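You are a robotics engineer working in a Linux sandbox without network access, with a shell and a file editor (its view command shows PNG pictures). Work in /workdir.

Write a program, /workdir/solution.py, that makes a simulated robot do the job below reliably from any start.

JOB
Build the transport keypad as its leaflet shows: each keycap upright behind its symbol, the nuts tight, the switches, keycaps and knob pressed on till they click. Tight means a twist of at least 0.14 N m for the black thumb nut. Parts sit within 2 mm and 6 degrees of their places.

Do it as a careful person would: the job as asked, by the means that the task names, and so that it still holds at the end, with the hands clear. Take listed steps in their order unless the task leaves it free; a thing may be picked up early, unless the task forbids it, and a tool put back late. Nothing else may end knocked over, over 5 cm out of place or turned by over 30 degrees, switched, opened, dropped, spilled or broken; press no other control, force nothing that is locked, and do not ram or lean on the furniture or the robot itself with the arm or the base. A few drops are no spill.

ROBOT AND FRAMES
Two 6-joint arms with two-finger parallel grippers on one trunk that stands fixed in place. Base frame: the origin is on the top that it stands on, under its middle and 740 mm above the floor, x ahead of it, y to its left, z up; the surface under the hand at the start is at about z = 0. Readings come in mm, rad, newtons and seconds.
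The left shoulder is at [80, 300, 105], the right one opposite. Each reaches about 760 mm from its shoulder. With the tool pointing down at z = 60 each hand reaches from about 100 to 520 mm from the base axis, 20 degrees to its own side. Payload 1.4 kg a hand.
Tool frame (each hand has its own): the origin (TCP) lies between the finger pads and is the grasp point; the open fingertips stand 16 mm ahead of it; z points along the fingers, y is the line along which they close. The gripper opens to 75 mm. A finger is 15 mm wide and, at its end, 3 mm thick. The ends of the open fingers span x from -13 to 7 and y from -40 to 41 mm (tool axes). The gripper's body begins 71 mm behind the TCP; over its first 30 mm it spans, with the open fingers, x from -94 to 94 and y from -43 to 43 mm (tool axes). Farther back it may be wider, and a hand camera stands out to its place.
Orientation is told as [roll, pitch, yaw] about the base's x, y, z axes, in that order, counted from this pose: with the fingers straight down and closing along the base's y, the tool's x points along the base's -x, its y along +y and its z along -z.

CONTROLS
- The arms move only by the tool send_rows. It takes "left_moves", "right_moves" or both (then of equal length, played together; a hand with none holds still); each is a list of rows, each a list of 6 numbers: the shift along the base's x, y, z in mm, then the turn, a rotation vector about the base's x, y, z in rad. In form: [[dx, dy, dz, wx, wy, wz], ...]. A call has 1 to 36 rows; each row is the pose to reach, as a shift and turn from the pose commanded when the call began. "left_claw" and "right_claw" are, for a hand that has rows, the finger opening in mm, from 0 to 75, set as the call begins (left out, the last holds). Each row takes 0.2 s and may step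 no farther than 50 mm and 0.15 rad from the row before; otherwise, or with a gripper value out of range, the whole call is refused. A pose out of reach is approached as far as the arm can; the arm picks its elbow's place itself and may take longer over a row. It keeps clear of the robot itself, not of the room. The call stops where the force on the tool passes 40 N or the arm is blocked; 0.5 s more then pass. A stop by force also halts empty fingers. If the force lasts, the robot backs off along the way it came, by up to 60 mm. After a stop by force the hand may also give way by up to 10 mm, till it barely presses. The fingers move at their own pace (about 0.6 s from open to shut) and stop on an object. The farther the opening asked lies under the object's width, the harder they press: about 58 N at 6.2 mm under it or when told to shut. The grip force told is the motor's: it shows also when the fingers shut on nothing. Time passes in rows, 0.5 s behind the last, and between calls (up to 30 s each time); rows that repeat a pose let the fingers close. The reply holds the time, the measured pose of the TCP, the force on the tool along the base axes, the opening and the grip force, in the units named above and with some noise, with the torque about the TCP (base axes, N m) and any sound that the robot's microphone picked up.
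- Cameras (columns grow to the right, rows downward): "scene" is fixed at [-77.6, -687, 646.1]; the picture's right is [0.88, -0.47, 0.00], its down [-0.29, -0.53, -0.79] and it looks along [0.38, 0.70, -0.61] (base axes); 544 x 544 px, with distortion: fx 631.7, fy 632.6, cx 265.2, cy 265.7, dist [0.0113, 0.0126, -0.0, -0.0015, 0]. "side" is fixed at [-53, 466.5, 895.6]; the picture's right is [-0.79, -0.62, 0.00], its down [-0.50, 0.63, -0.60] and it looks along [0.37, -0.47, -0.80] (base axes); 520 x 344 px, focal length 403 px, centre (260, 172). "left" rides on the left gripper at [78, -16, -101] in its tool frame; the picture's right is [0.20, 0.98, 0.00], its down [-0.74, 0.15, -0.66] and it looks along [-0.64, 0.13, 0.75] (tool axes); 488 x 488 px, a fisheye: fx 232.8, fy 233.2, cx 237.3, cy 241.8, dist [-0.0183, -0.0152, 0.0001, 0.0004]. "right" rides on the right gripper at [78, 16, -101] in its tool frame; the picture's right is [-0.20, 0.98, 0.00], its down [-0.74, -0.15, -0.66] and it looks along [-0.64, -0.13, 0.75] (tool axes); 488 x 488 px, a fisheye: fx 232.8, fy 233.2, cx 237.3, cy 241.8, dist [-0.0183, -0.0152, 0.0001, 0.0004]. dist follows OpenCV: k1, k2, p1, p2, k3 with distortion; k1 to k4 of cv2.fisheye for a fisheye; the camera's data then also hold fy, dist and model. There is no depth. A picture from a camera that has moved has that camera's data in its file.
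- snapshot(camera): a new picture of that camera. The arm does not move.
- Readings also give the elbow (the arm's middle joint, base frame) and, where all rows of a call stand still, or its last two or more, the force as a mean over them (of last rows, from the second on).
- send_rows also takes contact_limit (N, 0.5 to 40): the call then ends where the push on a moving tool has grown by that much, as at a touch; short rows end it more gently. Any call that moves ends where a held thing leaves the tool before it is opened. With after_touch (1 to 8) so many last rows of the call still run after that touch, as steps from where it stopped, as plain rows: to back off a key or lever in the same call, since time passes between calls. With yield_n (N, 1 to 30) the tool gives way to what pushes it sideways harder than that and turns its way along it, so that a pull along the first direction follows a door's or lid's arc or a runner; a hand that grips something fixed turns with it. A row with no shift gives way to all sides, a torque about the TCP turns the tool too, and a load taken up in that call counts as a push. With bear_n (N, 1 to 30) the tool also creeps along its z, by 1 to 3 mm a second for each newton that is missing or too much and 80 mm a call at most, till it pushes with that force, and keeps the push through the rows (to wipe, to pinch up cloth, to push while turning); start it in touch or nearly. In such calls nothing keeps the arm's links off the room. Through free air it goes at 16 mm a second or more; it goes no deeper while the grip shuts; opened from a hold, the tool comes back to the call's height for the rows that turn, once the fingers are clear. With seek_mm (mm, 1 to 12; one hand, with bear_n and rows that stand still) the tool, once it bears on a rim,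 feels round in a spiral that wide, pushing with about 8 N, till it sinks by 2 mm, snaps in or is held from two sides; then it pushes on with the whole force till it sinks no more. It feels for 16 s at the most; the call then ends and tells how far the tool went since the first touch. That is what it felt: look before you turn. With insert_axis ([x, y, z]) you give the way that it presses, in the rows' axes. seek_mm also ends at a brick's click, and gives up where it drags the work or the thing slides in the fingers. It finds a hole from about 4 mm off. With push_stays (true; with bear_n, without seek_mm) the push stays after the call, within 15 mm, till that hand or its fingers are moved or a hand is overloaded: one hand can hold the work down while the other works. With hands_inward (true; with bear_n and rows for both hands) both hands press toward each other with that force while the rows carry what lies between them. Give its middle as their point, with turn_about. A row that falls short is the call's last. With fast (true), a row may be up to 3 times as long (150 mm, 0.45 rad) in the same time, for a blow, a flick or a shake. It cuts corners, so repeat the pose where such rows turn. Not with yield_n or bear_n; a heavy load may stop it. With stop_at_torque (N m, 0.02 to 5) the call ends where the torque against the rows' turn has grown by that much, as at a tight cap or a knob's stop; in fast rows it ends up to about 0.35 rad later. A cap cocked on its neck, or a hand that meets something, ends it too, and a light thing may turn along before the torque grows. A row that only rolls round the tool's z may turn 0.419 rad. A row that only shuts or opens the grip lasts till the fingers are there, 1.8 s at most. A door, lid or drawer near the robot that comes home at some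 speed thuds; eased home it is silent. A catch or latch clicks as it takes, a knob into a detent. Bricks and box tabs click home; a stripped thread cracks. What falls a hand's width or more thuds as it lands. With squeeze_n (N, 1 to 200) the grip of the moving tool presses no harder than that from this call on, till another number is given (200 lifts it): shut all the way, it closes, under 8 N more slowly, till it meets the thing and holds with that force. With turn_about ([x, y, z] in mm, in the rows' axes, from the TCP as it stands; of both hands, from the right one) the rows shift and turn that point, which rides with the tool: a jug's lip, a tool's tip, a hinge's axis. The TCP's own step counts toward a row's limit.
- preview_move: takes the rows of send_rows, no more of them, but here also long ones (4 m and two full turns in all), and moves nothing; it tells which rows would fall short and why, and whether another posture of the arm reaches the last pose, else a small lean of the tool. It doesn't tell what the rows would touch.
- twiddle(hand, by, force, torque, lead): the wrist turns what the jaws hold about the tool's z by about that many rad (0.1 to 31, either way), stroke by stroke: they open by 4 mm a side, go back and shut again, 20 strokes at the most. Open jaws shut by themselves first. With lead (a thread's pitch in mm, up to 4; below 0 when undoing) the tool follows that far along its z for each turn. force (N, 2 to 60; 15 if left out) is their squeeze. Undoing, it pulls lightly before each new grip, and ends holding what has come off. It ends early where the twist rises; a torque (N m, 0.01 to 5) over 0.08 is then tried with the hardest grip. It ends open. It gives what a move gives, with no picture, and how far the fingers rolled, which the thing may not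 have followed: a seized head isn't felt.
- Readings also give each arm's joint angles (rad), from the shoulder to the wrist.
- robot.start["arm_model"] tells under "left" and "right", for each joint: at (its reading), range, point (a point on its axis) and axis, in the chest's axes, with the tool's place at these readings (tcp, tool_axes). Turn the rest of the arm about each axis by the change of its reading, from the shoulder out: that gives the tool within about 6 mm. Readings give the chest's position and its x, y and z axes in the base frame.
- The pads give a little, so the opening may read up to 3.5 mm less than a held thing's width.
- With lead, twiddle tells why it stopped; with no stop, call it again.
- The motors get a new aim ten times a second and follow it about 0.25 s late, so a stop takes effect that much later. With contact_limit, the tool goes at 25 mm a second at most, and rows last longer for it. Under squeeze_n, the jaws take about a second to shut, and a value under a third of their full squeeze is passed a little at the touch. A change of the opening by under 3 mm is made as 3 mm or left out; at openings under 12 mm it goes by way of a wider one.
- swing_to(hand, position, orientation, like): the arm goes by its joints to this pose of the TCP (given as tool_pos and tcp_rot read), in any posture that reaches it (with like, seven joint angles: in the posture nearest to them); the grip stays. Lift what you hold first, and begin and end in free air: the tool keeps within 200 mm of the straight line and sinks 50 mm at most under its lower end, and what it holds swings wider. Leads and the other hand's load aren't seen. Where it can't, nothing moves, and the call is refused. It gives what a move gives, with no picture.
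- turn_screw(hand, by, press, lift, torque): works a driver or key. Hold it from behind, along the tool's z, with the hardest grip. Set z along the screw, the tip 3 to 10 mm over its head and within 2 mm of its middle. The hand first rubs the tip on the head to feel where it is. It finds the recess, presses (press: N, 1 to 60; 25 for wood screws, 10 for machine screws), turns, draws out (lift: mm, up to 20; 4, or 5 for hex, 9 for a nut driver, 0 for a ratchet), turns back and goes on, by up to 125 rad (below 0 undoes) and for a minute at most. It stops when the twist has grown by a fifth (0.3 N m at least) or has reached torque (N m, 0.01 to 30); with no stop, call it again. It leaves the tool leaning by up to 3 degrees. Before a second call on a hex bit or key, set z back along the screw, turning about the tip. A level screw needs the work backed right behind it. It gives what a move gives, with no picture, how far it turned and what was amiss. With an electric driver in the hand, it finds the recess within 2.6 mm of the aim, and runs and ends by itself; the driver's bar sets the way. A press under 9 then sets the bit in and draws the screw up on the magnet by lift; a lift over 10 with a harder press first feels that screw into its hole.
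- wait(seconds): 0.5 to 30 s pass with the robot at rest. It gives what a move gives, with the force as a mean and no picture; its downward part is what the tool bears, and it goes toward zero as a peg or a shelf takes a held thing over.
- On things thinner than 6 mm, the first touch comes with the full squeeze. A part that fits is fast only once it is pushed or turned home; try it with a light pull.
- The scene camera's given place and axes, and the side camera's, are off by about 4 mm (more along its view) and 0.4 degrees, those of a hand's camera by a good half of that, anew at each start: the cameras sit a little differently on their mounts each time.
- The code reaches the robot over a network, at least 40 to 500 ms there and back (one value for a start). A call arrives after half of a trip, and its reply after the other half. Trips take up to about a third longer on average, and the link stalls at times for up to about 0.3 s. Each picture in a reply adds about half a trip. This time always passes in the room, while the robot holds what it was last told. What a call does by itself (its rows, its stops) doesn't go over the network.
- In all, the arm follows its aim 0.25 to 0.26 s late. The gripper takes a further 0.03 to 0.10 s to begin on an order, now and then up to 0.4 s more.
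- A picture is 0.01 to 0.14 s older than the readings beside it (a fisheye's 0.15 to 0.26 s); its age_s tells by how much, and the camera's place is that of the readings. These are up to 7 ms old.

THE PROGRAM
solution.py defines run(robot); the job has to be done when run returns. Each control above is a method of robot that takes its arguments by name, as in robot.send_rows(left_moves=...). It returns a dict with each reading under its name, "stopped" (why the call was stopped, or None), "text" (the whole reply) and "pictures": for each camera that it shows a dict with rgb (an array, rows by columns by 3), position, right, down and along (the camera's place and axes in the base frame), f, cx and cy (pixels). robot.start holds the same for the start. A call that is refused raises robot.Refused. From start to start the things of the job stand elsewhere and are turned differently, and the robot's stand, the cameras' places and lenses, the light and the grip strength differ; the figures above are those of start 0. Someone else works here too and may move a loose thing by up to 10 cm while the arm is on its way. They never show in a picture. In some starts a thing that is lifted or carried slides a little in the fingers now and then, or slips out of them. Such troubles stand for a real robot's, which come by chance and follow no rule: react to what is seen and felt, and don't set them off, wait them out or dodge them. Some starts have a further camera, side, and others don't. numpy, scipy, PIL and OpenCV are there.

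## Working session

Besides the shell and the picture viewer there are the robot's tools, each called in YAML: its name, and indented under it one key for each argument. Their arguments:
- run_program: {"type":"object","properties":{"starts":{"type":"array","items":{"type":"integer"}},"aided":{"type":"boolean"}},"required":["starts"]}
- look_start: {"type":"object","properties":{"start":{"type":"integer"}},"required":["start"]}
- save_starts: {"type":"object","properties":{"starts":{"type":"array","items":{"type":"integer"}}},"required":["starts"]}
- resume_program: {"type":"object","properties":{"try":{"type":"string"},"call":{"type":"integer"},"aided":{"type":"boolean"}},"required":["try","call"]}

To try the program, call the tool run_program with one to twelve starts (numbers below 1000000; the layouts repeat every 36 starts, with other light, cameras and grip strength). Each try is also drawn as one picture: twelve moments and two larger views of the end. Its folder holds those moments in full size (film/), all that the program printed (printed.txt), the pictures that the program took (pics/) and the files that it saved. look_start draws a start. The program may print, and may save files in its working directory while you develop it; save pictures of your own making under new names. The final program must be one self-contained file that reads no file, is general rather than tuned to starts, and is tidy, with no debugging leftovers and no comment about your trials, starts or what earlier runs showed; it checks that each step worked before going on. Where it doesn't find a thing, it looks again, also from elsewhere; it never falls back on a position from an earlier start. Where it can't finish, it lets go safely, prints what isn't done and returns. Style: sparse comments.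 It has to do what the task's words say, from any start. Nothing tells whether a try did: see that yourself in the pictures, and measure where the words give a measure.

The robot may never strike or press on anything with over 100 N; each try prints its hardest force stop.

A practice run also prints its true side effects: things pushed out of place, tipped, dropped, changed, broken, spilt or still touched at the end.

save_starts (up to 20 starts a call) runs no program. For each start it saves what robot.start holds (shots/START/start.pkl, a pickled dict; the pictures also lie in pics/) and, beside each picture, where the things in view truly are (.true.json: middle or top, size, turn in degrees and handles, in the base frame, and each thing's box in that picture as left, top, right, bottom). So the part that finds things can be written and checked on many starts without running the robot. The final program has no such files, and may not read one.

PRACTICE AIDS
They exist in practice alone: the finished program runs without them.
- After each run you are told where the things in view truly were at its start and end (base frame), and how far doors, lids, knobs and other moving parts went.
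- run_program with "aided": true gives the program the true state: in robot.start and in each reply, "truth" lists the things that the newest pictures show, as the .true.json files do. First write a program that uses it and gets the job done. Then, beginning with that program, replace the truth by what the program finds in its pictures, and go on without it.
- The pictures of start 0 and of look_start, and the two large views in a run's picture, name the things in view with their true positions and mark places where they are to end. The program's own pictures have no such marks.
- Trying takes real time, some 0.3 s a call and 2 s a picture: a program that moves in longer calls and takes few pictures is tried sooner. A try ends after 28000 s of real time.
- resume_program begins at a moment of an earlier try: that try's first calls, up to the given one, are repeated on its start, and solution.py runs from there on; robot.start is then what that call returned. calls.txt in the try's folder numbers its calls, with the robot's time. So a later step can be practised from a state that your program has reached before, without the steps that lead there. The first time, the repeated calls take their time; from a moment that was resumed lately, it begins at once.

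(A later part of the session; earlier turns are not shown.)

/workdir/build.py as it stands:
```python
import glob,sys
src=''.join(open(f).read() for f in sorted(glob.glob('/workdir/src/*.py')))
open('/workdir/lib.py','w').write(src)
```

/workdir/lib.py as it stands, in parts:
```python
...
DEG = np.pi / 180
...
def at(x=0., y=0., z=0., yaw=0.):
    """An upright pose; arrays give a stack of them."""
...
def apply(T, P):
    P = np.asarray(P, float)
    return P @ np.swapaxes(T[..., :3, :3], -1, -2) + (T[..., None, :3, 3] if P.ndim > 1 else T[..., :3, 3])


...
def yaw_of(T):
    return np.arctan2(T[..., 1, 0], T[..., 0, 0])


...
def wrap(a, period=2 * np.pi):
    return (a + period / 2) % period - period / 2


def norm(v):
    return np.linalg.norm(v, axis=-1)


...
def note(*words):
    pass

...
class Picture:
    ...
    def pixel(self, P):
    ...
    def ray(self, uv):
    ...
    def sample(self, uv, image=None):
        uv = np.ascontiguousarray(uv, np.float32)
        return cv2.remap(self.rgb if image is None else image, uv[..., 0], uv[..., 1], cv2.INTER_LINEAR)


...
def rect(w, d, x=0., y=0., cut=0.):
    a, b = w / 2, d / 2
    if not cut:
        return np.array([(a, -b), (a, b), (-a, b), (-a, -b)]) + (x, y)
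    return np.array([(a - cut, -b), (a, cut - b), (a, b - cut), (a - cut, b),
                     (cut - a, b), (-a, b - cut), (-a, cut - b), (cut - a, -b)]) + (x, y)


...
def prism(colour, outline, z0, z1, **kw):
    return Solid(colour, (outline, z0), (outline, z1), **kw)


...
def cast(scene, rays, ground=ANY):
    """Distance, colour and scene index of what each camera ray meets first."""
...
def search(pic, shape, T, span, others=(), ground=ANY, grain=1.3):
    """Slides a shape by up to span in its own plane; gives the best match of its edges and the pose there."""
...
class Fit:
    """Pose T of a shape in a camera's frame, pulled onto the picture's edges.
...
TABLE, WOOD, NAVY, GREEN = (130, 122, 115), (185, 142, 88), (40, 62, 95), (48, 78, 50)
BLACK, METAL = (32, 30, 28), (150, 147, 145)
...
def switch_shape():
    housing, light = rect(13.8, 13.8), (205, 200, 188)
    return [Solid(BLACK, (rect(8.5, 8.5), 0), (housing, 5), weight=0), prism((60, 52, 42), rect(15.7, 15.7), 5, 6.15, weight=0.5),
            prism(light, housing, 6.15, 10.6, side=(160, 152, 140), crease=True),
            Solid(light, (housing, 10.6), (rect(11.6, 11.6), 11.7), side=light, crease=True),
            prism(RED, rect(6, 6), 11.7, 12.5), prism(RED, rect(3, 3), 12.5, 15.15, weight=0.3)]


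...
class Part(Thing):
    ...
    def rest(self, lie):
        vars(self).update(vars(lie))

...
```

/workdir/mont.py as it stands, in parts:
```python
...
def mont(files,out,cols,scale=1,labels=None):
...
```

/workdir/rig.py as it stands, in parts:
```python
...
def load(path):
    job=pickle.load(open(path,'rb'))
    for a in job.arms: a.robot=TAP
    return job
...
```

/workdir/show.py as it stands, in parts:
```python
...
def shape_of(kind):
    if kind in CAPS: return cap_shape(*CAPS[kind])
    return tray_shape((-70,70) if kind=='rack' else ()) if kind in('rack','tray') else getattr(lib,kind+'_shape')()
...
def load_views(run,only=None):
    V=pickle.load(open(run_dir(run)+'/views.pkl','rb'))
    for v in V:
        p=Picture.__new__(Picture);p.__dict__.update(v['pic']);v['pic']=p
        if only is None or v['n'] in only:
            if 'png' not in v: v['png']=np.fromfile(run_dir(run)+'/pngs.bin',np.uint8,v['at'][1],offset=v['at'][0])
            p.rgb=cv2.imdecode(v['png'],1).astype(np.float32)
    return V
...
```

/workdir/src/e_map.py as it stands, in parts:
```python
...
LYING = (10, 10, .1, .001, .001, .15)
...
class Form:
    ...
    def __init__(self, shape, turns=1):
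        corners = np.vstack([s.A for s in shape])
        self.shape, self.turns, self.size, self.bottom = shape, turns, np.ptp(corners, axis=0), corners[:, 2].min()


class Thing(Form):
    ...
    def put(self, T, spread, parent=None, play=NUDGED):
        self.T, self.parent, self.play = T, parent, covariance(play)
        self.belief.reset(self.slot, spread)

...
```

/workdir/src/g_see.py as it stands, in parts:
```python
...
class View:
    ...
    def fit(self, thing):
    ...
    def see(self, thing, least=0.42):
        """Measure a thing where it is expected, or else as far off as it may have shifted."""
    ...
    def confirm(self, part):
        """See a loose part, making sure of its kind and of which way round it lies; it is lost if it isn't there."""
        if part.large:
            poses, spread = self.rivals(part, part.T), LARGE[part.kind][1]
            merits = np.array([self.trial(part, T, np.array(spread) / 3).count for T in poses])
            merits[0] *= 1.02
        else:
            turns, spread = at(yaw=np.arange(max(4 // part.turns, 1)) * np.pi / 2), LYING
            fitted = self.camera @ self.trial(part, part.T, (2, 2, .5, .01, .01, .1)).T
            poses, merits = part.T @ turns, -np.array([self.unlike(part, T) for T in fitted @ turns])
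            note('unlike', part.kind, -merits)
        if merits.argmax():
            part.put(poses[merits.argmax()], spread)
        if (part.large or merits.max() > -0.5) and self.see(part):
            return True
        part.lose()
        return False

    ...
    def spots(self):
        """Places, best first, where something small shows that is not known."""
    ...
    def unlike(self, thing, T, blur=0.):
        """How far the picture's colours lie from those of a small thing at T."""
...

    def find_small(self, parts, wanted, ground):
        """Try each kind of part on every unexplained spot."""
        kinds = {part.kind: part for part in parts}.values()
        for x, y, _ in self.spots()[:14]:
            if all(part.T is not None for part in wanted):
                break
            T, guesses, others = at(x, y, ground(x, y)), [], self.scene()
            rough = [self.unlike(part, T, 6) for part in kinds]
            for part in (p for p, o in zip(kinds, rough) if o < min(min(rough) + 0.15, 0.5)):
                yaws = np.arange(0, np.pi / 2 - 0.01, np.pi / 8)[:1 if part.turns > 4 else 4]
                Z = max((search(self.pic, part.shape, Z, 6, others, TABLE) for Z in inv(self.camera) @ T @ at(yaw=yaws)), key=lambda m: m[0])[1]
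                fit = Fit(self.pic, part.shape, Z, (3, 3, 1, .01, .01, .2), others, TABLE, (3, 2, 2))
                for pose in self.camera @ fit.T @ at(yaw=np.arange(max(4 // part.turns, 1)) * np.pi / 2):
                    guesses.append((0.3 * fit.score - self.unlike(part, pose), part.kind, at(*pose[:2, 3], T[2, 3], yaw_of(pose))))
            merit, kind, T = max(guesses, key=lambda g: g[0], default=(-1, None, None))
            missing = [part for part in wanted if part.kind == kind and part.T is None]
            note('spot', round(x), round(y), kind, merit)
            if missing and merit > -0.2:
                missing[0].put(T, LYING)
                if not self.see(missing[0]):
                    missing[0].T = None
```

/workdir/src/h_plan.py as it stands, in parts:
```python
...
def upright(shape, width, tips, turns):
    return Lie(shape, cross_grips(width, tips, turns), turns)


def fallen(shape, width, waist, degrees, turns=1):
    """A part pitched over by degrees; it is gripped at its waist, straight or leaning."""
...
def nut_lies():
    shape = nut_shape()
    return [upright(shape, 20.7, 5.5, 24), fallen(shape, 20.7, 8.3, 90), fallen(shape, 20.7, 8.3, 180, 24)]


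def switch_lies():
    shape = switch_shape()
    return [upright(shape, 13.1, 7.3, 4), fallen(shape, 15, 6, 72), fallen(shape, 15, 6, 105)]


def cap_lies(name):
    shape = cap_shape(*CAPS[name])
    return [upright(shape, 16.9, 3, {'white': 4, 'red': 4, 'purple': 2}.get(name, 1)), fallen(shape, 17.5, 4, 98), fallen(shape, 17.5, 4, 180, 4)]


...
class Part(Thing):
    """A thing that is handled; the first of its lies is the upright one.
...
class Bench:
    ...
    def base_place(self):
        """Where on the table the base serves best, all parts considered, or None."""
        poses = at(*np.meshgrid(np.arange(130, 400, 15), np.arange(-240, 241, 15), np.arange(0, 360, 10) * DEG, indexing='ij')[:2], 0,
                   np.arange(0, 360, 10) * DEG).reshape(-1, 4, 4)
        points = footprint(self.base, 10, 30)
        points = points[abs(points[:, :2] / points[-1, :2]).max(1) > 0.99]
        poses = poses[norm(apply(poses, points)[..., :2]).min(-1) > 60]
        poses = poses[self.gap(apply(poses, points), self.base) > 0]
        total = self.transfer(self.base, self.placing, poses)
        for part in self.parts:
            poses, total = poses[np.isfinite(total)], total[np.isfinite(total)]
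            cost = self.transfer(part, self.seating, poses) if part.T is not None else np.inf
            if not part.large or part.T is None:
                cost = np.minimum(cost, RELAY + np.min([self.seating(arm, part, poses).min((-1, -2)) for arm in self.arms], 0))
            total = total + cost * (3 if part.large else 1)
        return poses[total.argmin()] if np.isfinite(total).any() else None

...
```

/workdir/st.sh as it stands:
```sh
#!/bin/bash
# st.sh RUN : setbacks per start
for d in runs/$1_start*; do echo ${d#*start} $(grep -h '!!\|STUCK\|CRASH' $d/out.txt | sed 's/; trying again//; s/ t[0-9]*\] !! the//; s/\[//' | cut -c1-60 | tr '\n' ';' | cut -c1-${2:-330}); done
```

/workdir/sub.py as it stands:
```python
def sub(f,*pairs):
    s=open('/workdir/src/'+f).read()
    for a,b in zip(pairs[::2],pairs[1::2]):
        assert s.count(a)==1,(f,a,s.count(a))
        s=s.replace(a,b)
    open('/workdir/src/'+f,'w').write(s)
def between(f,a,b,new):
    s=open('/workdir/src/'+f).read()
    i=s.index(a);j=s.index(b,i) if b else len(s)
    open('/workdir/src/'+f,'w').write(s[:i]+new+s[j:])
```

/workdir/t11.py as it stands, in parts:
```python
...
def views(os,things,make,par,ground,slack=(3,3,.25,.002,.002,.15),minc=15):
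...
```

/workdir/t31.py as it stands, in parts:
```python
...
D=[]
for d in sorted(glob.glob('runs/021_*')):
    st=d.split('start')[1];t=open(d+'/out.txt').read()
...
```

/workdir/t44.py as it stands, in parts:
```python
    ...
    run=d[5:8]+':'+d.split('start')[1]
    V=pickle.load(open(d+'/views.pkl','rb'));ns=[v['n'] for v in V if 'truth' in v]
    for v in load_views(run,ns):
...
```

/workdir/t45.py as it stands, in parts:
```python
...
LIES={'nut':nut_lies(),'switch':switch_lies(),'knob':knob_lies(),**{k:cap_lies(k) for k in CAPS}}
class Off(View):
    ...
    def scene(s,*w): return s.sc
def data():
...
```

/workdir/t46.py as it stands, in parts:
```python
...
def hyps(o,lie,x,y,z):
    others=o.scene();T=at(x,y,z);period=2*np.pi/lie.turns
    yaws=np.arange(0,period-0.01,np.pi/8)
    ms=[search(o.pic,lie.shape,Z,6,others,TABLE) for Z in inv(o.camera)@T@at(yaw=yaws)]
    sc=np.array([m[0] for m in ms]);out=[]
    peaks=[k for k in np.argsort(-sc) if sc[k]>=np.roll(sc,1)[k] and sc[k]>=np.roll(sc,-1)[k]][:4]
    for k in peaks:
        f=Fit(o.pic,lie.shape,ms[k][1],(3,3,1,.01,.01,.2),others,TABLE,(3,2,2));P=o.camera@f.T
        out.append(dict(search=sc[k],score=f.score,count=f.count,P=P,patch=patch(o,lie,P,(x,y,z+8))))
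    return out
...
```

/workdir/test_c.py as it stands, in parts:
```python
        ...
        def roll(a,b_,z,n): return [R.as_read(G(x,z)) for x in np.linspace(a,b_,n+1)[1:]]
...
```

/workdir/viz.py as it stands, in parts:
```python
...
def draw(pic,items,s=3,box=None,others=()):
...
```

View /workdir/v/a.png

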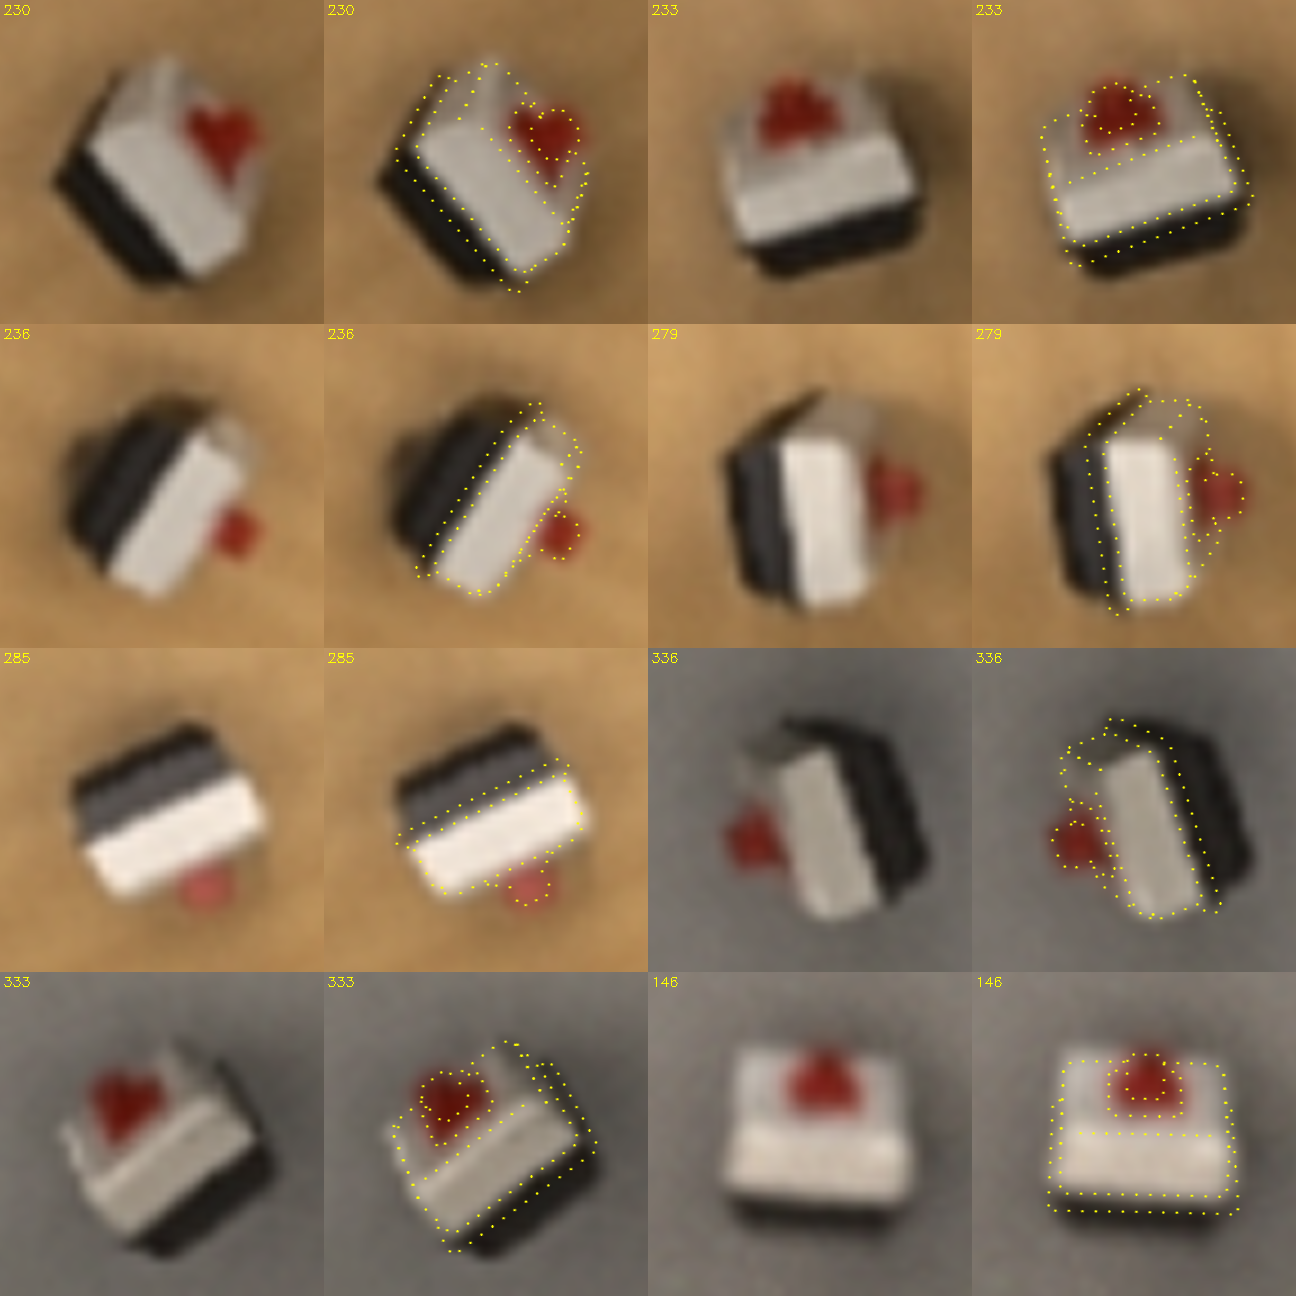

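```bash
cd /workdir && python3 - <<'E'
from sub import *
sub('h_plan.py',"""    shape = switch_shape()
    return [upright(shape, 13.1, 7.3, 4), fallen(shape, 15, 6, 72), fallen(shape, 15, 6, 105)]""",
"""    whole = switch_shape() + [prism(BLACK, rect(13.4, 13.4), 0.5, 5)]
    return [upright(switch_shape(), 13.1, 7.3, 4), fallen(whole, 15, 6, 72), fallen(whole, 15, 6, 105)]""")
sub('h_plan.py',"fallen(shape, 17.5, 4, 98)","fallen(shape, 17.5, 4, 100)")
E
python3 build.py; sed -i 's/        out.append(dict(search=sc\[k\],score=f.score,count=f.count,P=P,patch=patch(o,lie,P,(x,y,z+8))))/        for P in P@at(yaw=np.arange(4\/\/lie.turns if lie.onward is None and lie.turns<4 else 1)*np.pi\/2): out.append(dict(search=sc[k],score=f.score,count=f.count,P=P,patch=patch(o,lie,P,(x,y,z+8)),unlike=o.unlike(lie,P)))/' t46.py; python3 t46.py > /dev/null; cat > t48.py <<'E'
from t45 import *
R=pickle.load(open('t46.pkl','rb'))
def miss(h,cast_,sig=1.2,wl=0.5):
    seen,colour,owner,ground=h['patch'];k=owner==0
    meant=np.nan_to_num(colour,nan=125)*np.exp(cast_)
    gain=np.clip(np.median((seen[k]+20).mean(1)/(meant[k]+20).mean(1)),0.6,1.5)
    meant=np.where(k[...,None],(meant+20)*gain-20,ground)
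    d=np.log(seen+20)-np.log(ndimage.gaussian_filter(meant,(sig,sig,0))+20)
    return norm(d-(1-wl)*d.mean(-1,keepdims=True))[owner!=1].mean()
if __name__=='__main__':
  for i,(run,n,kind,t,c,H) in enumerate(R):
    for h in H: h['m']=miss(h,c)
    H.sort(key=lambda h:h['m']*(1.5-h['score']))
    if i%3==0: print(run[2:],n,kind,t and (t['tilt'],t['yaw']),end=' ')
    o=[h for h in H if h['lie']!=H[0]['lie'] or abs(wrap(yaw_of(h['P'])-yaw_of(H[0]['P'])))>0.4]
    print(*['L%d y%.0f %.2f/%.3f'%(h['lie'],yaw_of(h['P'])/DEG,h['score'],h['m']) for h in (H[0],o[0])],end=' || ' if i%3<2 else '\n')
E
python3 t48.py
```

```text
2:289 60 nut (90, 31.0) L1 y119 0.76/0.121 L1 y-75 0.45/0.143 || L1 y118 0.72/0.153 L0 y-1 0.56/0.184 || L1 y122 0.66/0.121 L1 y-46 0.47/0.142
2:289 94 nut (90, 180.0) L1 y-91 0.82/0.147 L1 y90 0.66/0.183 || L1 y-89 0.69/0.152 L1 y72 0.45/0.172 || L1 y-92 0.76/0.126 L1 y90 0.53/0.135
2:289 120 knob None L1 y-88 0.63/0.188 L1 y85 0.60/0.187 || L1 y-88 0.37/0.227 L1 y-155 0.25/0.227 || L1 y-6 0.42/0.216 L1 y140 0.28/0.226
2:297 72 nut (0, 179.0) L0 y-1 0.85/0.147 L1 y-18 0.69/0.155 || L0 y-3 0.90/0.095 L2 y-11 0.42/0.120 || L0 y3 0.92/0.109 L1 y40 0.58/0.139
2:297 116 switch (72, -30.0) L1 y156 0.56/0.079 L2 y148 0.44/0.124 || L1 y154 0.49/0.102 L2 y155 0.44/0.125 || L1 y150 0.70/0.070 L2 y150 0.48/0.103
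2:297 143 switch (72, 0.0) L1 y-174 0.63/0.075 L2 y-175 0.42/0.105 || L1 y-179 0.64/0.076 L2 y-179 0.48/0.088 || L1 y-178 0.69/0.064 L2 y172 0.46/0.085
2:297 170 switch (72, 63.0) L1 y-121 0.52/0.076 L2 y-117 0.44/0.092 || L1 y-117 0.55/0.090 L2 y-102 0.41/0.120 || L1 y-114 0.50/0.078 L2 y-109 0.42/0.096
2:297 196 switch (72, -59.0) L1 y123 0.53/0.079 L2 y124 0.41/0.124 || L1 y123 0.54/0.084 L2 y124 0.53/0.114 || L1 y120 0.72/0.079 L2 y122 0.52/0.122
3:289 59 nut (90, 30.0) L1 y120 0.77/0.122 L2 y4 0.47/0.143 || L1 y118 0.76/0.145 L0 y3 0.56/0.175 || L1 y122 0.69/0.124 L1 y-44 0.48/0.145
3:289 91 nut (90, 180.0) L1 y-86 0.75/0.154 L1 y61 0.37/0.164 || L1 y-89 0.70/0.149 L1 y72 0.48/0.171 || L1 y-90 0.72/0.130 L1 y86 0.54/0.140
3:289 117 knob None L1 y-89 0.71/0.191 L1 y87 0.57/0.189 || L1 y-87 0.63/0.207 L1 y-3 0.49/0.215 || L1 y-45 0.20/0.191 L1 y-177 0.49/0.246
3:289 139 grey (180, 150.0) L2 y61 0.60/0.066 L0 y-117 0.36/0.089 || L2 y60 0.66/0.095 L1 y148 0.51/0.126 || L2 y60 0.64/0.089 L0 y-125 0.37/0.106
3:289 166 white (101, -120.0) L1 y-121 0.54/0.068 L1 y80 0.27/0.085 || L1 y-121 0.54/0.131 L1 y79 0.38/0.146 || L1 y-121 0.68/0.058 L1 y58 0.38/0.082
3:289 195 purple None L1 y-115 0.91/0.069 L1 y70 0.45/0.092 || L1 y-115 0.95/0.111 L2 y78 0.51/0.143 || L1 y-114 0.85/0.079 L1 y88 0.46/0.103
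3:289 230 switch (72, 88.0) L1 y-178 0.61/0.084 L2 y180 0.48/0.110 || L1 y-178 0.54/0.105 L2 y-179 0.60/0.125 || L1 y161 0.43/0.085 L2 y179 0.46/0.106
3:289 258 switch (72, -2.0) L1 y-92 0.62/0.082 L2 y-89 0.54/0.091 || L1 y-92 0.66/0.127 L2 y-82 0.42/0.146 || L1 y-87 0.61/0.069 L2 y-95 0.48/0.087
3:289 279 switch (72, -91.0) L1 y91 0.62/0.107 L2 y92 0.49/0.147 || L1 y91 0.57/0.141 L1 y-91 0.64/0.162 || L1 y91 0.76/0.066 L2 y90 0.50/0.105
3:289 306 switch (72, -122.0) L1 y-122 0.61/0.091 L2 y-120 0.53/0.102 || L1 y-122 0.66/0.111 L2 y-115 0.41/0.124 || L1 y-118 0.62/0.065 L2 y-119 0.49/0.084
3:289 333 switch (72, -91.0) L1 y178 0.70/0.070 L2 y178 0.59/0.094 || L1 y178 0.76/0.069 L2 y178 0.41/0.111 || L1 y-178 0.68/0.066 L2 y180 0.54/0.088
3:297 53 nut (90, 30.0) L1 y118 0.63/0.122 L1 y169 0.53/0.154 || L1 y118 0.75/0.128 L1 y-25 0.55/0.147 || L1 y119 0.69/0.112 L1 y88 0.43/0.131
3:297 86 nut (90, 31.0) L1 y120 0.79/0.118 L1 y-62 0.56/0.146 || L1 y121 0.82/0.125 L0 y-1 0.52/0.139 || L1 y122 0.64/0.112 L1 y72 0.41/0.137
3:297 112 knob None L1 y89 0.81/0.196 L1 y-85 0.74/0.187 || L1 y-22 0.42/0.242 L1 y17 0.41/0.243 || L1 y90 0.56/0.164 L1 y155 0.40/0.181
3:297 154 red None L2 y59 0.89/0.085 L1 y-121 0.73/0.144 || L2 y61 0.87/0.098 L1 y53 0.62/0.136 || L2 y60 0.94/0.086 L1 y-30 0.70/0.147
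3:297 178 purple None L2 y3 0.79/0.288 L0 y93 0.62/0.263 || L2 y4 0.78/0.300 L0 y94 0.70/0.272 || L2 y4 0.82/0.292 L0 y94 0.66/0.269
3:297 204 green (101, 121.0) L1 y119 0.79/0.081 L1 y-76 0.41/0.086 || L1 y120 0.92/0.078 L1 y-84 0.46/0.102 || L1 y119 0.89/0.073 L1 y-42 0.49/0.090
3:297 228 switch (72, -31.0) L1 y155 0.57/0.077 L2 y154 0.40/0.119 || L1 y153 0.51/0.106 L2 y151 0.51/0.124 || L1 y149 0.73/0.072 L2 y150 0.52/0.103
3:297 248 switch (72, -31.0) L1 y154 0.56/0.083 L2 y148 0.32/0.125 || L1 y151 0.51/0.112 L2 y151 0.49/0.130 || L1 y151 0.71/0.073 L2 y153 0.45/0.105
3:297 275 switch (72, 60.0) L1 y-122 0.52/0.079 L2 y-118 0.44/0.092 || L1 y-122 0.57/0.094 L2 y-116 0.34/0.121 || L1 y-117 0.52/0.081 L2 y-138 0.39/0.106
3:297 295 switch (72, -61.0) L1 y124 0.53/0.083 L1 y-66 0.35/0.116 || L1 y122 0.54/0.082 L2 y120 0.51/0.109 || L1 y120 0.71/0.082 L2 y121 0.55/0.121
3:301 62 nut (90, -178.0) L1 y-89 0.79/0.118 L1 y72 0.39/0.136 || L1 y-88 0.71/0.120 L0 y-2 0.36/0.136 || L1 y-84 0.71/0.128 L1 y105 0.38/0.142
3:301 82 nut (90, -179.0) L1 y-88 0.82/0.137 L1 y72 0.36/0.142 || L1 y111 0.44/0.159 L0 y2 0.38/0.159 || L1 y-90 0.80/0.116 L1 y91 0.48/0.123
3:301 115 knob None L1 y-57 0.66/0.179 L1 y115 0.31/0.174 || L1 y-61 0.58/0.183 L0 y-1 0.41/0.206 || L1 y116 0.46/0.160 L1 y-44 0.25/0.146
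3:301 138 red None L1 y-74 0.44/0.280 L2 y39 0.36/0.283 || L1 y-111 0.57/0.234 L2 y24 0.54/0.236 || L1 y75 0.44/0.274 L2 y-3 0.44/0.281
3:301 164 grey (101, 0.0) L1 y-90 0.67/0.086 L1 y69 0.23/0.107 || L1 y-90 0.65/0.097 L1 y88 0.49/0.126 || L1 y-90 0.41/0.074 L1 y89 0.24/0.087
3:301 184 white (0, 98.0) L0 y7 0.63/0.091 L2 y6 0.50/0.116 || L0 y7 0.74/0.092 L2 y7 0.57/0.135 || L2 y8 0.91/0.105 L0 y7 0.58/0.086
3:301 213 purple None L1 y-119 0.94/0.073 L1 y62 0.57/0.094 || L1 y-119 0.96/0.103 L2 y73 0.53/0.136 || L1 y-119 0.71/0.075 L1 y40 0.38/0.099
3:301 233 blue (101, -47.0) L1 y42 0.92/0.107 L1 y-129 0.58/0.114 || L1 y42 0.96/0.113 L1 y-157 0.34/0.133 || L1 y43 0.94/0.095 L2 y54 0.48/0.104
```

```bash
cd /workdir && cat > t49.py <<'E'
from t45 import *
from t48 import miss
R={(r[0],r[1]):r for r in pickle.load(open('t46.pkl','rb'))};ims=[];lab=[]
for run,n,kind,t,v in data():
    if kind=='knob' or (run,n) in(('023:301',138),('023:301',141),('023:301',85),('023:297',178),('023:301',190),('023:289',236)):
        H=R[run,n][5];h=min(H,key=lambda h:miss(h,v['cast'])*(3-h['score']))
        Z=inv(v['C'])@h['P'];u=v['pic'].pixel(apply(Z,(0,0,8))).astype(int);box=(u[0]-40,u[0]+40,u[1]-40,u[1]+40)
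        ims+=[draw(v['pic'],[(LIES[kind][h['lie']].shape,Z)],3,box)];lab+=[f'{run} {n} L{h["lie"]}']
mont(ims,'v/a.png',6,1,lab)
E
python3 t49.py
```

```text
(no output)
```

View /workdir/v/a.png

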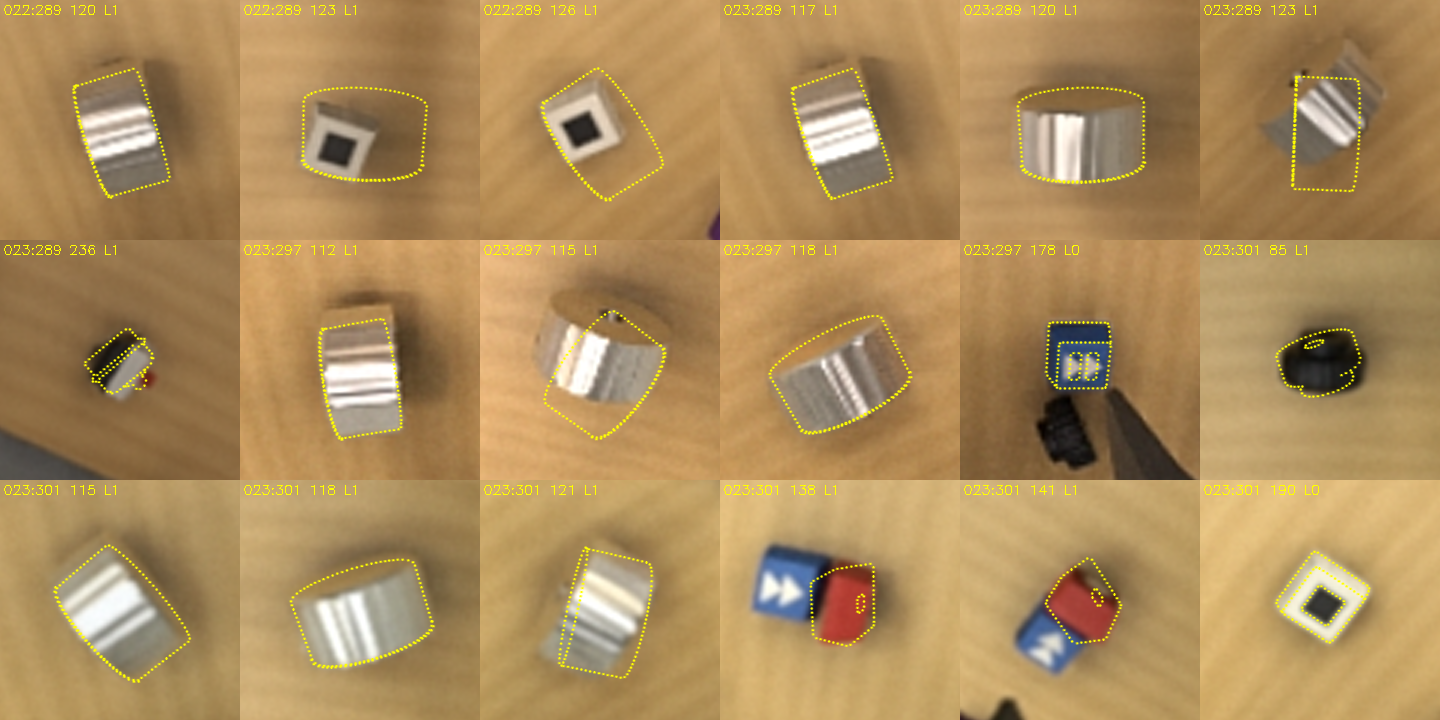

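```bash
cd /workdir && grep -B1 -h 'slipped out' runs/0{0,1}*/out.txt runs/021*/out.txt -H | cut -c1-170 | grep -v '^--' | head -60; ./st.sh 021
```

```text
runs/018_start278/out.txt-[79 t180] l 1  [166.5  37.6  49.3] y-122.3 t12.4 F [ 1.2 -2.9  0.4] Tz -0.06 w 3.50 0.00 stopped in row 1 (left hand): the held thing left the t
runs/018_start278/out.txt:[79 t180] !! the board slipped out; trying again
runs/021_start293/out.txt-[50 t122] l 33  [256.1  79.6  74.4] y-6.4 t0.9 F [ 0.1  0.6 -1. ] Tz 0.05 w 0.00 39.00 stopped in row 10 (left hand): the held thing left the to
runs/021_start293/out.txt:[50 t122] !! the base slipped out; trying again
runs/021_start293/out.txt-[122 t231] l 36  [383.1 387.1  87.9] y-90.7 t0.6 F [-3.1  0.1 -1.6] Tz -0.03 w 9.30 0.00 stopped in row 5 (left hand): the held thing left the t
runs/021_start293/out.txt:[122 t231] !! the plate slipped out; trying again
runs/021_start293/out.txt-[713 t1155] r 25  [234.  -77.6  89.2] y23.6 t0.4 F [-0.4  0.  -0.4] Tz 0.00 w 0.00 0.00 stopped in row 17 (right hand): the held thing left the 
runs/021_start293/out.txt:[713 t1155] !! the white slipped out; trying again
288 760 knob is not where it was;951 knob does not go on;961 place is not free;972 place is not free;983 place is not free;993 place is not free;1003 place is not free;1013 place is not free;1014 t1534] STUCK the knob could not be fitted;
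289 89 plate lies otherwise than thought;244 nut is not held right;391 switch is not where it was;
290
292 298 nut is not where it was;
293 50 base slipped out;122 plate slipped out;713 white slipped out;755 t1230] STUCK the white is not to be found;
296 575 switch does not go on;607 switch is not held right;622 switch is not held right;630 switch is not held right;638 switch is not held right;651 switch is not held right;659 switch is not held right;667 switch is not held right;668 t1122] STUCK the switch could not be fitted;
297
298
299 802 knob is not where it was;807 knob is not where it was;
301
302 276 nut is not held right;590 switch is not where it was;
314 558 switch is not where it was;
```

```bash
cd /workdir && cp src/g_see.py /tmp/g_see_before.py && python3 - <<'E'
from sub import *
between('g_see.py','    def find_small(',None,'''    def misfit(self, shape, T, centre, others):
        """How ill a small shape at T accounts for the patch of the picture round centre, whatever the light on its surroundings."""
        centre = apply(inv(self.camera), centre)
        steps = np.linspace(-17, 17, 33) * self.pic.f[0] / norm(centre)
        uv = self.pic.pixel(centre) + np.stack(np.meshgrid(steps, steps), -1)
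        _, colour, owner = cast([(shape, inv(self.camera) @ T), *others], self.pic.ray(uv).reshape(-1, 3), TABLE)
        seen, meant = self.pic.sample(uv).reshape(-1, 3) + 20, np.nan_to_num(colour, nan=125) * np.exp(self.arm.cast) + 20
        for index in np.unique(owner):
            gain = seen[owner == index] / meant[owner == index]
            meant[owner == index] *= np.median(gain, 0) if index else np.clip(np.median(gain.mean(1)), 0.6, 1.5)
        light = np.log(seen / ndimage.gaussian_filter(meant.reshape(uv.shape[:2] + (3,)), (1.2, 1.2, 0)).reshape(-1, 3))
        return norm(light - 0.5 * light.mean(1, keepdims=True)).mean()

    def matches(self, lie, place, others, period, most):
        """The best fits of a small thing near a place, among its turns up to period."""
        yaws = np.arange(0, min(period, 2 * np.pi / lie.turns) - 0.01, np.pi / 8)
        scores, poses = zip(*(search(self.pic, lie.shape, Z, 6, others, TABLE) for Z in inv(self.camera) @ place @ at(yaw=yaws)))
        peaks = [k for k in np.argsort(scores)[::-1] if scores[k] >= max(np.roll(scores, 1)[k], np.roll(scores, -1)[k])]
        fits = [Fit(self.pic, lie.shape, poses[k], (3, 3, 1, .01, .01, .2), others, TABLE, (3, 2, 2)) for k in peaks[:most]]
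        return [(fit.score, self.camera @ fit.T) for fit in fits]

    def kind_at(self, kinds, place):
        """Merit, kind and pose of the upright part that most resembles what shows at a place."""
        guesses, others = [(-1, None, place)], self.scene()
        rough = {kind: self.unlike(lie, place, 6) for kind, lie in kinds.items()}
        for kind, lie in kinds.items():
            if rough[kind] < min(min(rough.values()) + 0.15, 0.5):
                (score, T), = self.matches(lie, place, others, np.pi / 2, 1)
                guesses += [(0.3 * score - self.unlike(lie, pose), kind, pose) for pose in T @ lie.quarters]
        merit, kind, T = max(guesses, key=lambda g: g[0])
        return merit, kind, at(*T[:2, 3], place[2, 3], yaw_of(T))

    def lie_at(self, lies, place, *without):
        """The lie and pose that best account for what shows at a place; no lie if none does."""
        centre, others = apply(place, (0, 0, 8)), self.scene(*without)
        guesses = [(0.75 * 2.5 * self.misfit([], place, centre, others), None, place)]
        for lie in lies:
            for score, T in self.matches(lie, place, others, 2 * np.pi, 4):
                guesses.append((self.misfit(lie.shape, T, centre, others) * (3 - score), lie, T))
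        self.guesses = guesses
        _, lie, T = min(guesses, key=lambda g: g[0])
        return lie, at(*T[:2, 3], place[2, 3], yaw_of(T))

    def find_small(self, parts, wanted, ground):
        """Try each kind of part on every unexplained spot; a part that was lost may have fallen over."""
        kinds = {part.kind: part.lies[0] for part in parts}
        for x, y, _ in self.spots()[:14]:
            missing = {part.kind: part for part in wanted[::-1] if part.T is None and not part.large}
            if not missing:
                break
            place = at(x, y, ground(x, y))
            merit, kind, T = self.kind_at(kinds, place)
            lie = kinds[kind] if merit > -0.2 else None
            lost = [way for part in missing.values() if part.last is not None for way in part.lies if way is not lie]
            if lost:
                lie, T = self.lie_at(lost + [lie] * bool(lie), place)
            note('spot', round(x), round(y), kind, merit, lie and lie.onward is not None)
            for part in missing.values():
                if lie in part.lies:
                    part.rest(lie)
                    part.put(T, LYING)
                    if not self.see(part):
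                        part.T = None
''')
sub('e_map.py',"""corners[:, 2].min()
""","""corners[:, 2].min()
        self.quarters = at(yaw=np.arange(max(4 // turns, 1)) * np.pi / 2)
""")
sub('g_see.py',"""            turns, spread = at(yaw=np.arange(max(4 // part.turns, 1)) * np.pi / 2), LYING
""","""            turns, spread = part.quarters, LYING
""")
E
grep -n "nut_lies()\|switch_lies()" src/*.py; python3 build.py; cat > t50.py <<'E'
from t45 import *
# fallen views: truth lie and margin against nothing; then false spots
for i,(run,n,kind,t,v) in enumerate(data()):
    o=Off(v);S=o.spots();t0=time.time()
    c=np.array(t['centre']) if t else apply(o.C@inv(v['lens']),(25,0,75))
    k=norm(S[:,:2]-c[:2]).argmin();x,y,_=S[k];z=8*(c[2]>11)
    lie,T=o.lie_at(LIES[kind],at(x,y,z));G=o.guesses;b=min(G[1:],key=lambda g:g[0])
    if i%3==0: print(run[2:],n,kind,t and t['tilt'],end=' ')
    fs=[]
    for x,y,_ in np.delete(S[:9],k,0):
        o.lie_at(LIES[kind],at(x,y,8));g=min(o.guesses[1:],key=lambda g:g[0]);fs.append((g[0]/o.guesses[0][0],g[0],LIES[kind].index(g[1])))
    fs=[f for f in fs if f[2]] or [(9,9,9)]
    print('L%d y%.0f %.2f r%.2f (false r%.2f %.2f L%d)'%(LIES[kind].index(b[1]),yaw_of(b[2])/DEG,b[0],b[0]/G[0][0],*min(fs)),end=' || ' if i%3<2 else '\n')
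E
python3 t50.py
```

```text
src/h_plan.py:65:def nut_lies():
src/h_plan.py:70:def switch_lies():
src/h_plan.py:123:        self.nuts = [Part(belief, 'nut', nut_lies(), 20, base, at(x, 0, PLATE_TOP), STUD_TOP - PLATE_TOP, 9) for x in STUDS]
src/h_plan.py:124:        self.switches = [Part(belief, 'switch', switch_lies(), 40, plate, at(x, 0, -FLANGE), FLANGE, 2.3, (12, 17, 22)) for x in KEYS]
2:289 60 nut 90 L1 y119 0.27 r0.53 (false r1.22 0.52 L1) || L1 y118 0.34 r0.58 (false r1.00 0.46 L1) || L1 y122 0.25 r0.49 (false r1.15 0.50 L1)
2:289 94 nut 90 L1 y-91 0.28 r0.56 (false r0.49 0.24 L1) || L1 y-89 0.33 r0.54 (false r0.54 0.29 L1) || L1 y-92 0.26 r0.50 (false r0.43 0.25 L1)
2:289 120 knob None L1 y-88 0.44 r1.10 (false r1.08 0.62 L1) || L1 y-88 0.60 r1.69 (false r1.15 0.46 L1) || L1 y-6 0.56 r2.02 (false r1.17 0.73 L1)
2:297 72 nut 0 L0 y-1 0.31 r0.42 (false r0.51 0.27 L1) || L0 y-3 0.18 r0.30 (false r0.52 0.28 L1) || L0 y3 0.21 r0.30 (false r0.52 0.35 L1)
2:297 116 switch 72 L1 y156 0.19 r0.74 (false r1.76 0.47 L1) || L1 y154 0.23 r0.83 (false r1.77 0.49 L1) || L1 y150 0.14 r0.62 (false r2.87 0.35 L1)
2:297 143 switch 72 L1 y-174 0.18 r0.79 (false r0.90 0.22 L1) || L1 y-179 0.17 r0.76 (false r1.41 0.59 L1) || L1 y-178 0.14 r0.69 (false r1.12 0.59 L1)
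2:297 170 switch 72 L1 y-121 0.17 r0.64 (false r1.57 0.48 L1) || L1 y-117 0.19 r0.77 (false r1.68 0.54 L2) || L1 y-114 0.17 r0.70 (false r1.44 0.41 L2)
2:297 196 switch 72 L1 y123 0.19 r0.76 (false r0.64 0.18 L1) || L1 y123 0.19 r0.80 (false r0.68 0.17 L1) || L1 y120 0.15 r0.67 (false r0.62 0.16 L1)
3:289 59 nut 90 L1 y120 0.25 r0.52 (false r1.22 0.52 L1) || L1 y118 0.32 r0.54 (false r1.03 0.49 L1) || L1 y122 0.26 r0.49 (false r1.12 0.50 L1)
3:289 91 nut 90 L1 y-86 0.32 r0.59 (false r0.58 0.28 L1) || L1 y-89 0.33 r0.55 (false r0.52 0.26 L1) || L1 y-90 0.28 r0.52 (false r1.13 0.52 L1)
3:289 117 knob None L1 y-89 0.44 r1.04 (false r0.80 0.67 L1) || L1 y-87 0.47 r1.24 (false r0.91 0.76 L1) || L1 y-45 0.54 r1.56 (false r1.17 0.55 L1)
3:289 139 grey 180 L2 y61 0.13 r0.50 (false r0.73 0.37 L1) || L2 y60 0.19 r0.63 (false r0.71 0.36 L2) || L2 y60 0.18 r0.60 (false r0.66 0.36 L1)
3:289 166 white 101 L1 y-121 0.15 r0.67 (false r0.66 0.22 L2) || L1 y-121 0.32 r0.95 (false r0.94 0.38 L1) || L1 y-121 0.12 r0.53 (false r0.89 0.46 L1)
3:289 195 purple None L1 y-115 0.13 r0.39 (false r0.93 0.46 L1) || L1 y-115 0.22 r0.46 (false r0.75 0.37 L1) || L1 y-114 0.15 r0.49 (false r0.77 0.49 L1)
3:289 230 switch 72 L1 y-178 0.20 r0.72 (false r1.42 0.48 L2) || L1 y-178 0.24 r0.79 (false r1.52 0.38 L2) || L1 y161 0.21 r0.78 (false r2.16 0.32 L1)
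3:289 258 switch 72 L1 y-92 0.19 r0.65 (false r0.61 0.15 L1) || L1 y-92 0.27 r0.84 (false r0.63 0.16 L1) || L1 y-87 0.16 r0.62 (false r0.64 0.17 L1)
3:289 279 switch 72 L1 y91 0.25 r0.84 (false r0.65 0.14 L1) || L1 y91 0.33 r1.00 (false r1.25 0.51 L1) || L1 y91 0.14 r0.62 (false r1.53 0.74 L2)
3:289 306 switch 72 L1 y-122 0.20 r0.69 (false r0.65 0.15 L1) || L1 y-122 0.25 r0.78 (false r0.61 0.15 L1) || L1 y-118 0.15 r0.59 (false r0.72 0.17 L1)
3:289 333 switch 72 L1 y178 0.15 r0.69 (false r0.59 0.17 L1) || L1 y178 0.14 r0.60 (false r0.84 0.32 L1) || L1 y-178 0.15 r0.68 (false r0.74 0.25 L1)
3:297 53 nut 90 L1 y118 0.27 r0.54 (false r1.35 0.60 L1) || L1 y118 0.27 r0.48 (false r1.17 0.48 L1) || L1 y119 0.25 r0.48 (false r1.25 0.79 L1)
3:297 86 nut 90 L1 y120 0.25 r0.50 (false r1.26 0.59 L1) || L1 y121 0.26 r0.47 (false r0.45 0.31 L1) || L1 y122 0.25 r0.47 (false r0.53 0.27 L1)
3:297 112 knob None L1 y-85 0.41 r0.80 (false r1.04 0.46 L1) || L1 y-22 0.63 r1.53 (false r0.97 1.23 L1) || L1 y90 0.40 r1.19 (false r1.21 0.74 L1)
3:297 154 red None L2 y59 0.16 r0.41 (false r1.72 0.49 L1) || L2 y61 0.20 r0.51 (false r0.96 0.40 L1) || L2 y60 0.16 r0.39 (false r0.89 0.48 L1)
3:297 178 purple None L0 y93 0.61 r0.91 (false r0.32 0.13 L2) || L0 y94 0.61 r0.93 (false r0.40 0.16 L2) || L0 y94 0.60 r0.88 (false r0.54 0.23 L2)
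3:297 204 green 101 L1 y119 0.16 r0.53 (false r1.22 0.42 L1) || L1 y120 0.14 r0.49 (false r0.86 0.60 L1) || L1 y119 0.15 r0.41 (false r1.17 0.52 L2)
3:297 228 switch 72 L1 y155 0.18 r0.69 (false r1.50 0.41 L1) || L1 y153 0.24 r0.85 (false r1.02 0.26 L1) || L1 y149 0.15 r0.63 (false r1.18 0.62 L1)
3:297 248 switch 72 L1 y154 0.18 r0.62 (false r1.21 0.41 L2) || L1 y151 0.26 r0.87 (false r1.01 0.25 L1) || L1 y151 0.15 r0.64 (false r1.04 0.32 L2)
3:297 275 switch 72 L1 y-122 0.18 r0.65 (false r1.43 0.33 L1) || L1 y-122 0.20 r0.79 (false r1.60 0.55 L2) || L1 y-117 0.18 r0.72 (false r1.44 0.37 L2)
3:297 295 switch 72 L1 y124 0.19 r0.76 (false r0.61 0.17 L1) || L1 y122 0.19 r0.77 (false r0.66 0.18 L1) || L1 y120 0.17 r0.71 (false r0.66 0.18 L1)
3:301 62 nut 90 L1 y-89 0.23 r0.47 (false r1.27 0.57 L1) || L1 y-88 0.25 r0.45 (false r1.20 0.55 L1) || L1 y-84 0.26 r0.51 (false r1.23 0.54 L1)
3:301 82 nut 90 L1 y-88 0.25 r0.52 (false r0.48 0.26 L1) || L1 y111 0.39 r0.65 (false r0.47 0.23 L1) || L1 y-90 0.24 r0.49 (false r0.44 0.28 L1)
3:301 115 knob None L1 y-57 0.42 r1.01 (false r0.98 0.39 L1) || L1 y-61 0.44 r1.12 (false r0.91 0.51 L1) || L1 y-44 0.40 r1.03 (false r1.13 0.48 L1)
3:301 138 red None L1 y-74 0.70 r1.00 (false r0.91 0.50 L1) || L1 y-111 0.55 r0.94 (false r0.95 0.47 L1) || L1 y75 0.67 r0.95 (false r0.87 0.43 L1)
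3:301 164 grey 101 L1 y-90 0.17 r0.66 (false r0.74 0.39 L1) || L1 y-90 0.20 r0.68 (false r0.70 0.37 L1) || L1 y-90 0.16 r0.70 (false r0.62 0.33 L1)
3:301 184 white 0 L0 y7 0.20 r0.67 (false r0.68 0.21 L1) || L0 y7 0.20 r0.67 (false r0.66 0.27 L2) || L0 y7 0.19 r0.65 (false r0.56 0.19 L1)
3:301 213 purple None L1 y-119 0.13 r0.39 (false r0.74 0.46 L1) || L1 y-119 0.20 r0.44 (false r0.73 0.34 L1) || L1 y-119 0.15 r0.49 (false r1.40 0.44 L1)
3:301 233 blue 101 L1 y42 0.21 r0.43 (false r0.83 0.39 L1) || L1 y42 0.22 r0.48 (false r0.78 0.38 L1) || L1 y43 0.18 r0.34 (false r0.90 0.57 L1)
```

```bash
cd /workdir && python3 - <<'E'
from sub import *
sub('g_see.py',"""        seen, meant = self.pic.sample(uv).reshape(-1, 3) + 20, np.nan_to_num(colour, nan=125) * np.exp(self.arm.cast) + 20
""","""        seen = self.pic.sample(uv).reshape(-1, 3) + 20
        meant = np.where(np.isnan(colour), seen.mean(1, keepdims=True), colour + 20) * np.exp(self.arm.cast)
""","(0.75 * 2.5 * self.misfit([], place, centre, others), None, place)","(min(1.8 * self.misfit([], place, centre, others), 0.38), None, place)",
"""                lie, T = self.lie_at(lost + [lie] * bool(lie), place)
""","""                lie, T = self.lie_at(lost + [lie] * bool(lie), place) or (lie, T)
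""","""        return lie, at(*T[:2, 3], place[2, 3], yaw_of(T))

    def find_small""","""        return lie and (lie, at(*T[:2, 3], place[2, 3], yaw_of(T)))

    def find_small""","; no lie if none does.",", or None.")
sub('h_plan.py',"""        self.nuts = [Part(belief, 'nut', nut_lies(), 20""","""        nut, switch = nut_lies(), switch_lies()
        self.nuts = [Part(belief, 'nut', nut, 20""","'switch', switch_lies(), 40","'switch', switch, 40")
E
python3 build.py; cat > t51.py <<'E'
from t45 import *
import collections
st=collections.defaultdict(list)
for d in sorted(glob.glob('runs/021_*'))[int(sys.argv[1])::2]:
    run='21:'+d.split('start')[1]
    V=pickle.load(open(d+'/views.pkl','rb'))
    ns=[v['n'] for v in V if not v['held'] and any(k in LIES and (v['C']@T)[2,3]<11 and s>.45 for k,T,s,c in v['drawn'])][::2]
    for v in load_views(run,ns):
        if v['n'] not in ns: continue
        for k,Z,s,c in [x for x in v['drawn'] if x[0] in LIES and x[2]>.45][-1:]:
            P=v['C']@Z
            if P[2,3]>11: continue
            o=Off(v);o.sc=o.sc[:1]+[(shape_of(kk),T) for kk,T in v['all'] if norm(T[:3,3]-Z[:3,3])>6]
            r=o.lie_at(LIES[k],at(P[0,3]+1.5,P[1,3]-1.5,8*(P[2,3]>4)));G=o.guesses
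            u=min([g[0] for g in G if g[1] is LIES[k][0]]);f=min([g for g in G[1:] if g[1] is not LIES[k][0]],key=lambda g:g[0])
            st[k].append((u/f[0],u/G[0][0]))
            if u>f[0] and r: print(run,v['n'],k,'upright %.2f fallen %.2f L%d none %.2f'%(u,f[0],LIES[k].index(f[1]),G[0][0]))
for k,a in st.items(): print(k,len(a),np.percentile(a,[50,90,100],axis=0).T.round(2).tolist())
E
(python3 t51.py 0 > o1.txt &  python3 t51.py 1 > o2.txt; wait); cat o1.txt o2.txt
```

```text
21:290 16 knob upright 0.41 fallen 0.33 L1 none 0.37
21:290 891 knob upright 0.38 fallen 0.36 L1 none 0.38
21:297 798 knob upright 0.33 fallen 0.26 L2 none 0.38
21:302 816 knob upright 0.33 fallen 0.30 L2 none 0.38
white 4 [[0.83, 0.89, 0.9], [1.04, 1.81, 2.11]]
switch 32 [[0.59, 0.83, 0.98], [0.8, 2.02, 3.47]]
nut 10 [[0.8, 0.84, 0.84], [0.69, 0.84, 0.91]]
red 6 [[0.72, 0.77, 0.81], [0.71, 0.98, 1.22]]
yellow 5 [[0.92, 0.95, 0.95], [0.81, 1.02, 1.11]]
purple 6 [[0.79, 0.83, 0.83], [0.73, 0.83, 0.85]]
blue 5 [[0.7, 0.85, 0.88], [0.56, 0.81, 0.87]]
green 5 [[0.79, 0.86, 0.87], [0.76, 0.78, 0.79]]
grey 9 [[0.88, 1.08, 1.15], [0.78, 2.16, 2.84]]
knob 6 [[1.08, 1.25, 1.25], [0.87, 1.05, 1.11]]
21:289 16 knob upright 0.42 fallen 0.33 L1 none 0.37
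21:289 830 knob upright 0.36 fallen 0.35 L1 none 0.38
21:292 814 knob upright 0.29 fallen 0.28 L2 none 0.38
21:314 788 knob upright 0.35 fallen 0.31 L1 none 0.38
knob 6 [[1.07, 1.2, 1.29], [0.99, 1.17, 1.22]]
yellow 2 [[0.87, 0.94, 0.96], [0.71, 0.79, 0.81]]
switch 33 [[0.64, 0.73, 0.85], [0.83, 1.09, 2.14]]
nut 10 [[0.78, 0.8, 0.81], [0.78, 0.86, 0.91]]
purple 6 [[0.84, 0.86, 0.86], [0.85, 1.96, 2.96]]
red 5 [[0.67, 0.69, 0.7], [0.61, 0.62, 0.62]]
blue 5 [[0.75, 0.8, 0.83], [0.64, 0.72, 0.77]]
grey 5 [[0.85, 0.91, 0.92], [0.79, 1.31, 1.53]]
green 8 [[0.86, 0.92, 0.94], [0.81, 1.17, 1.34]]
white 1 [[0.87, 0.87, 0.87], [1.07, 1.07, 1.07]]
```

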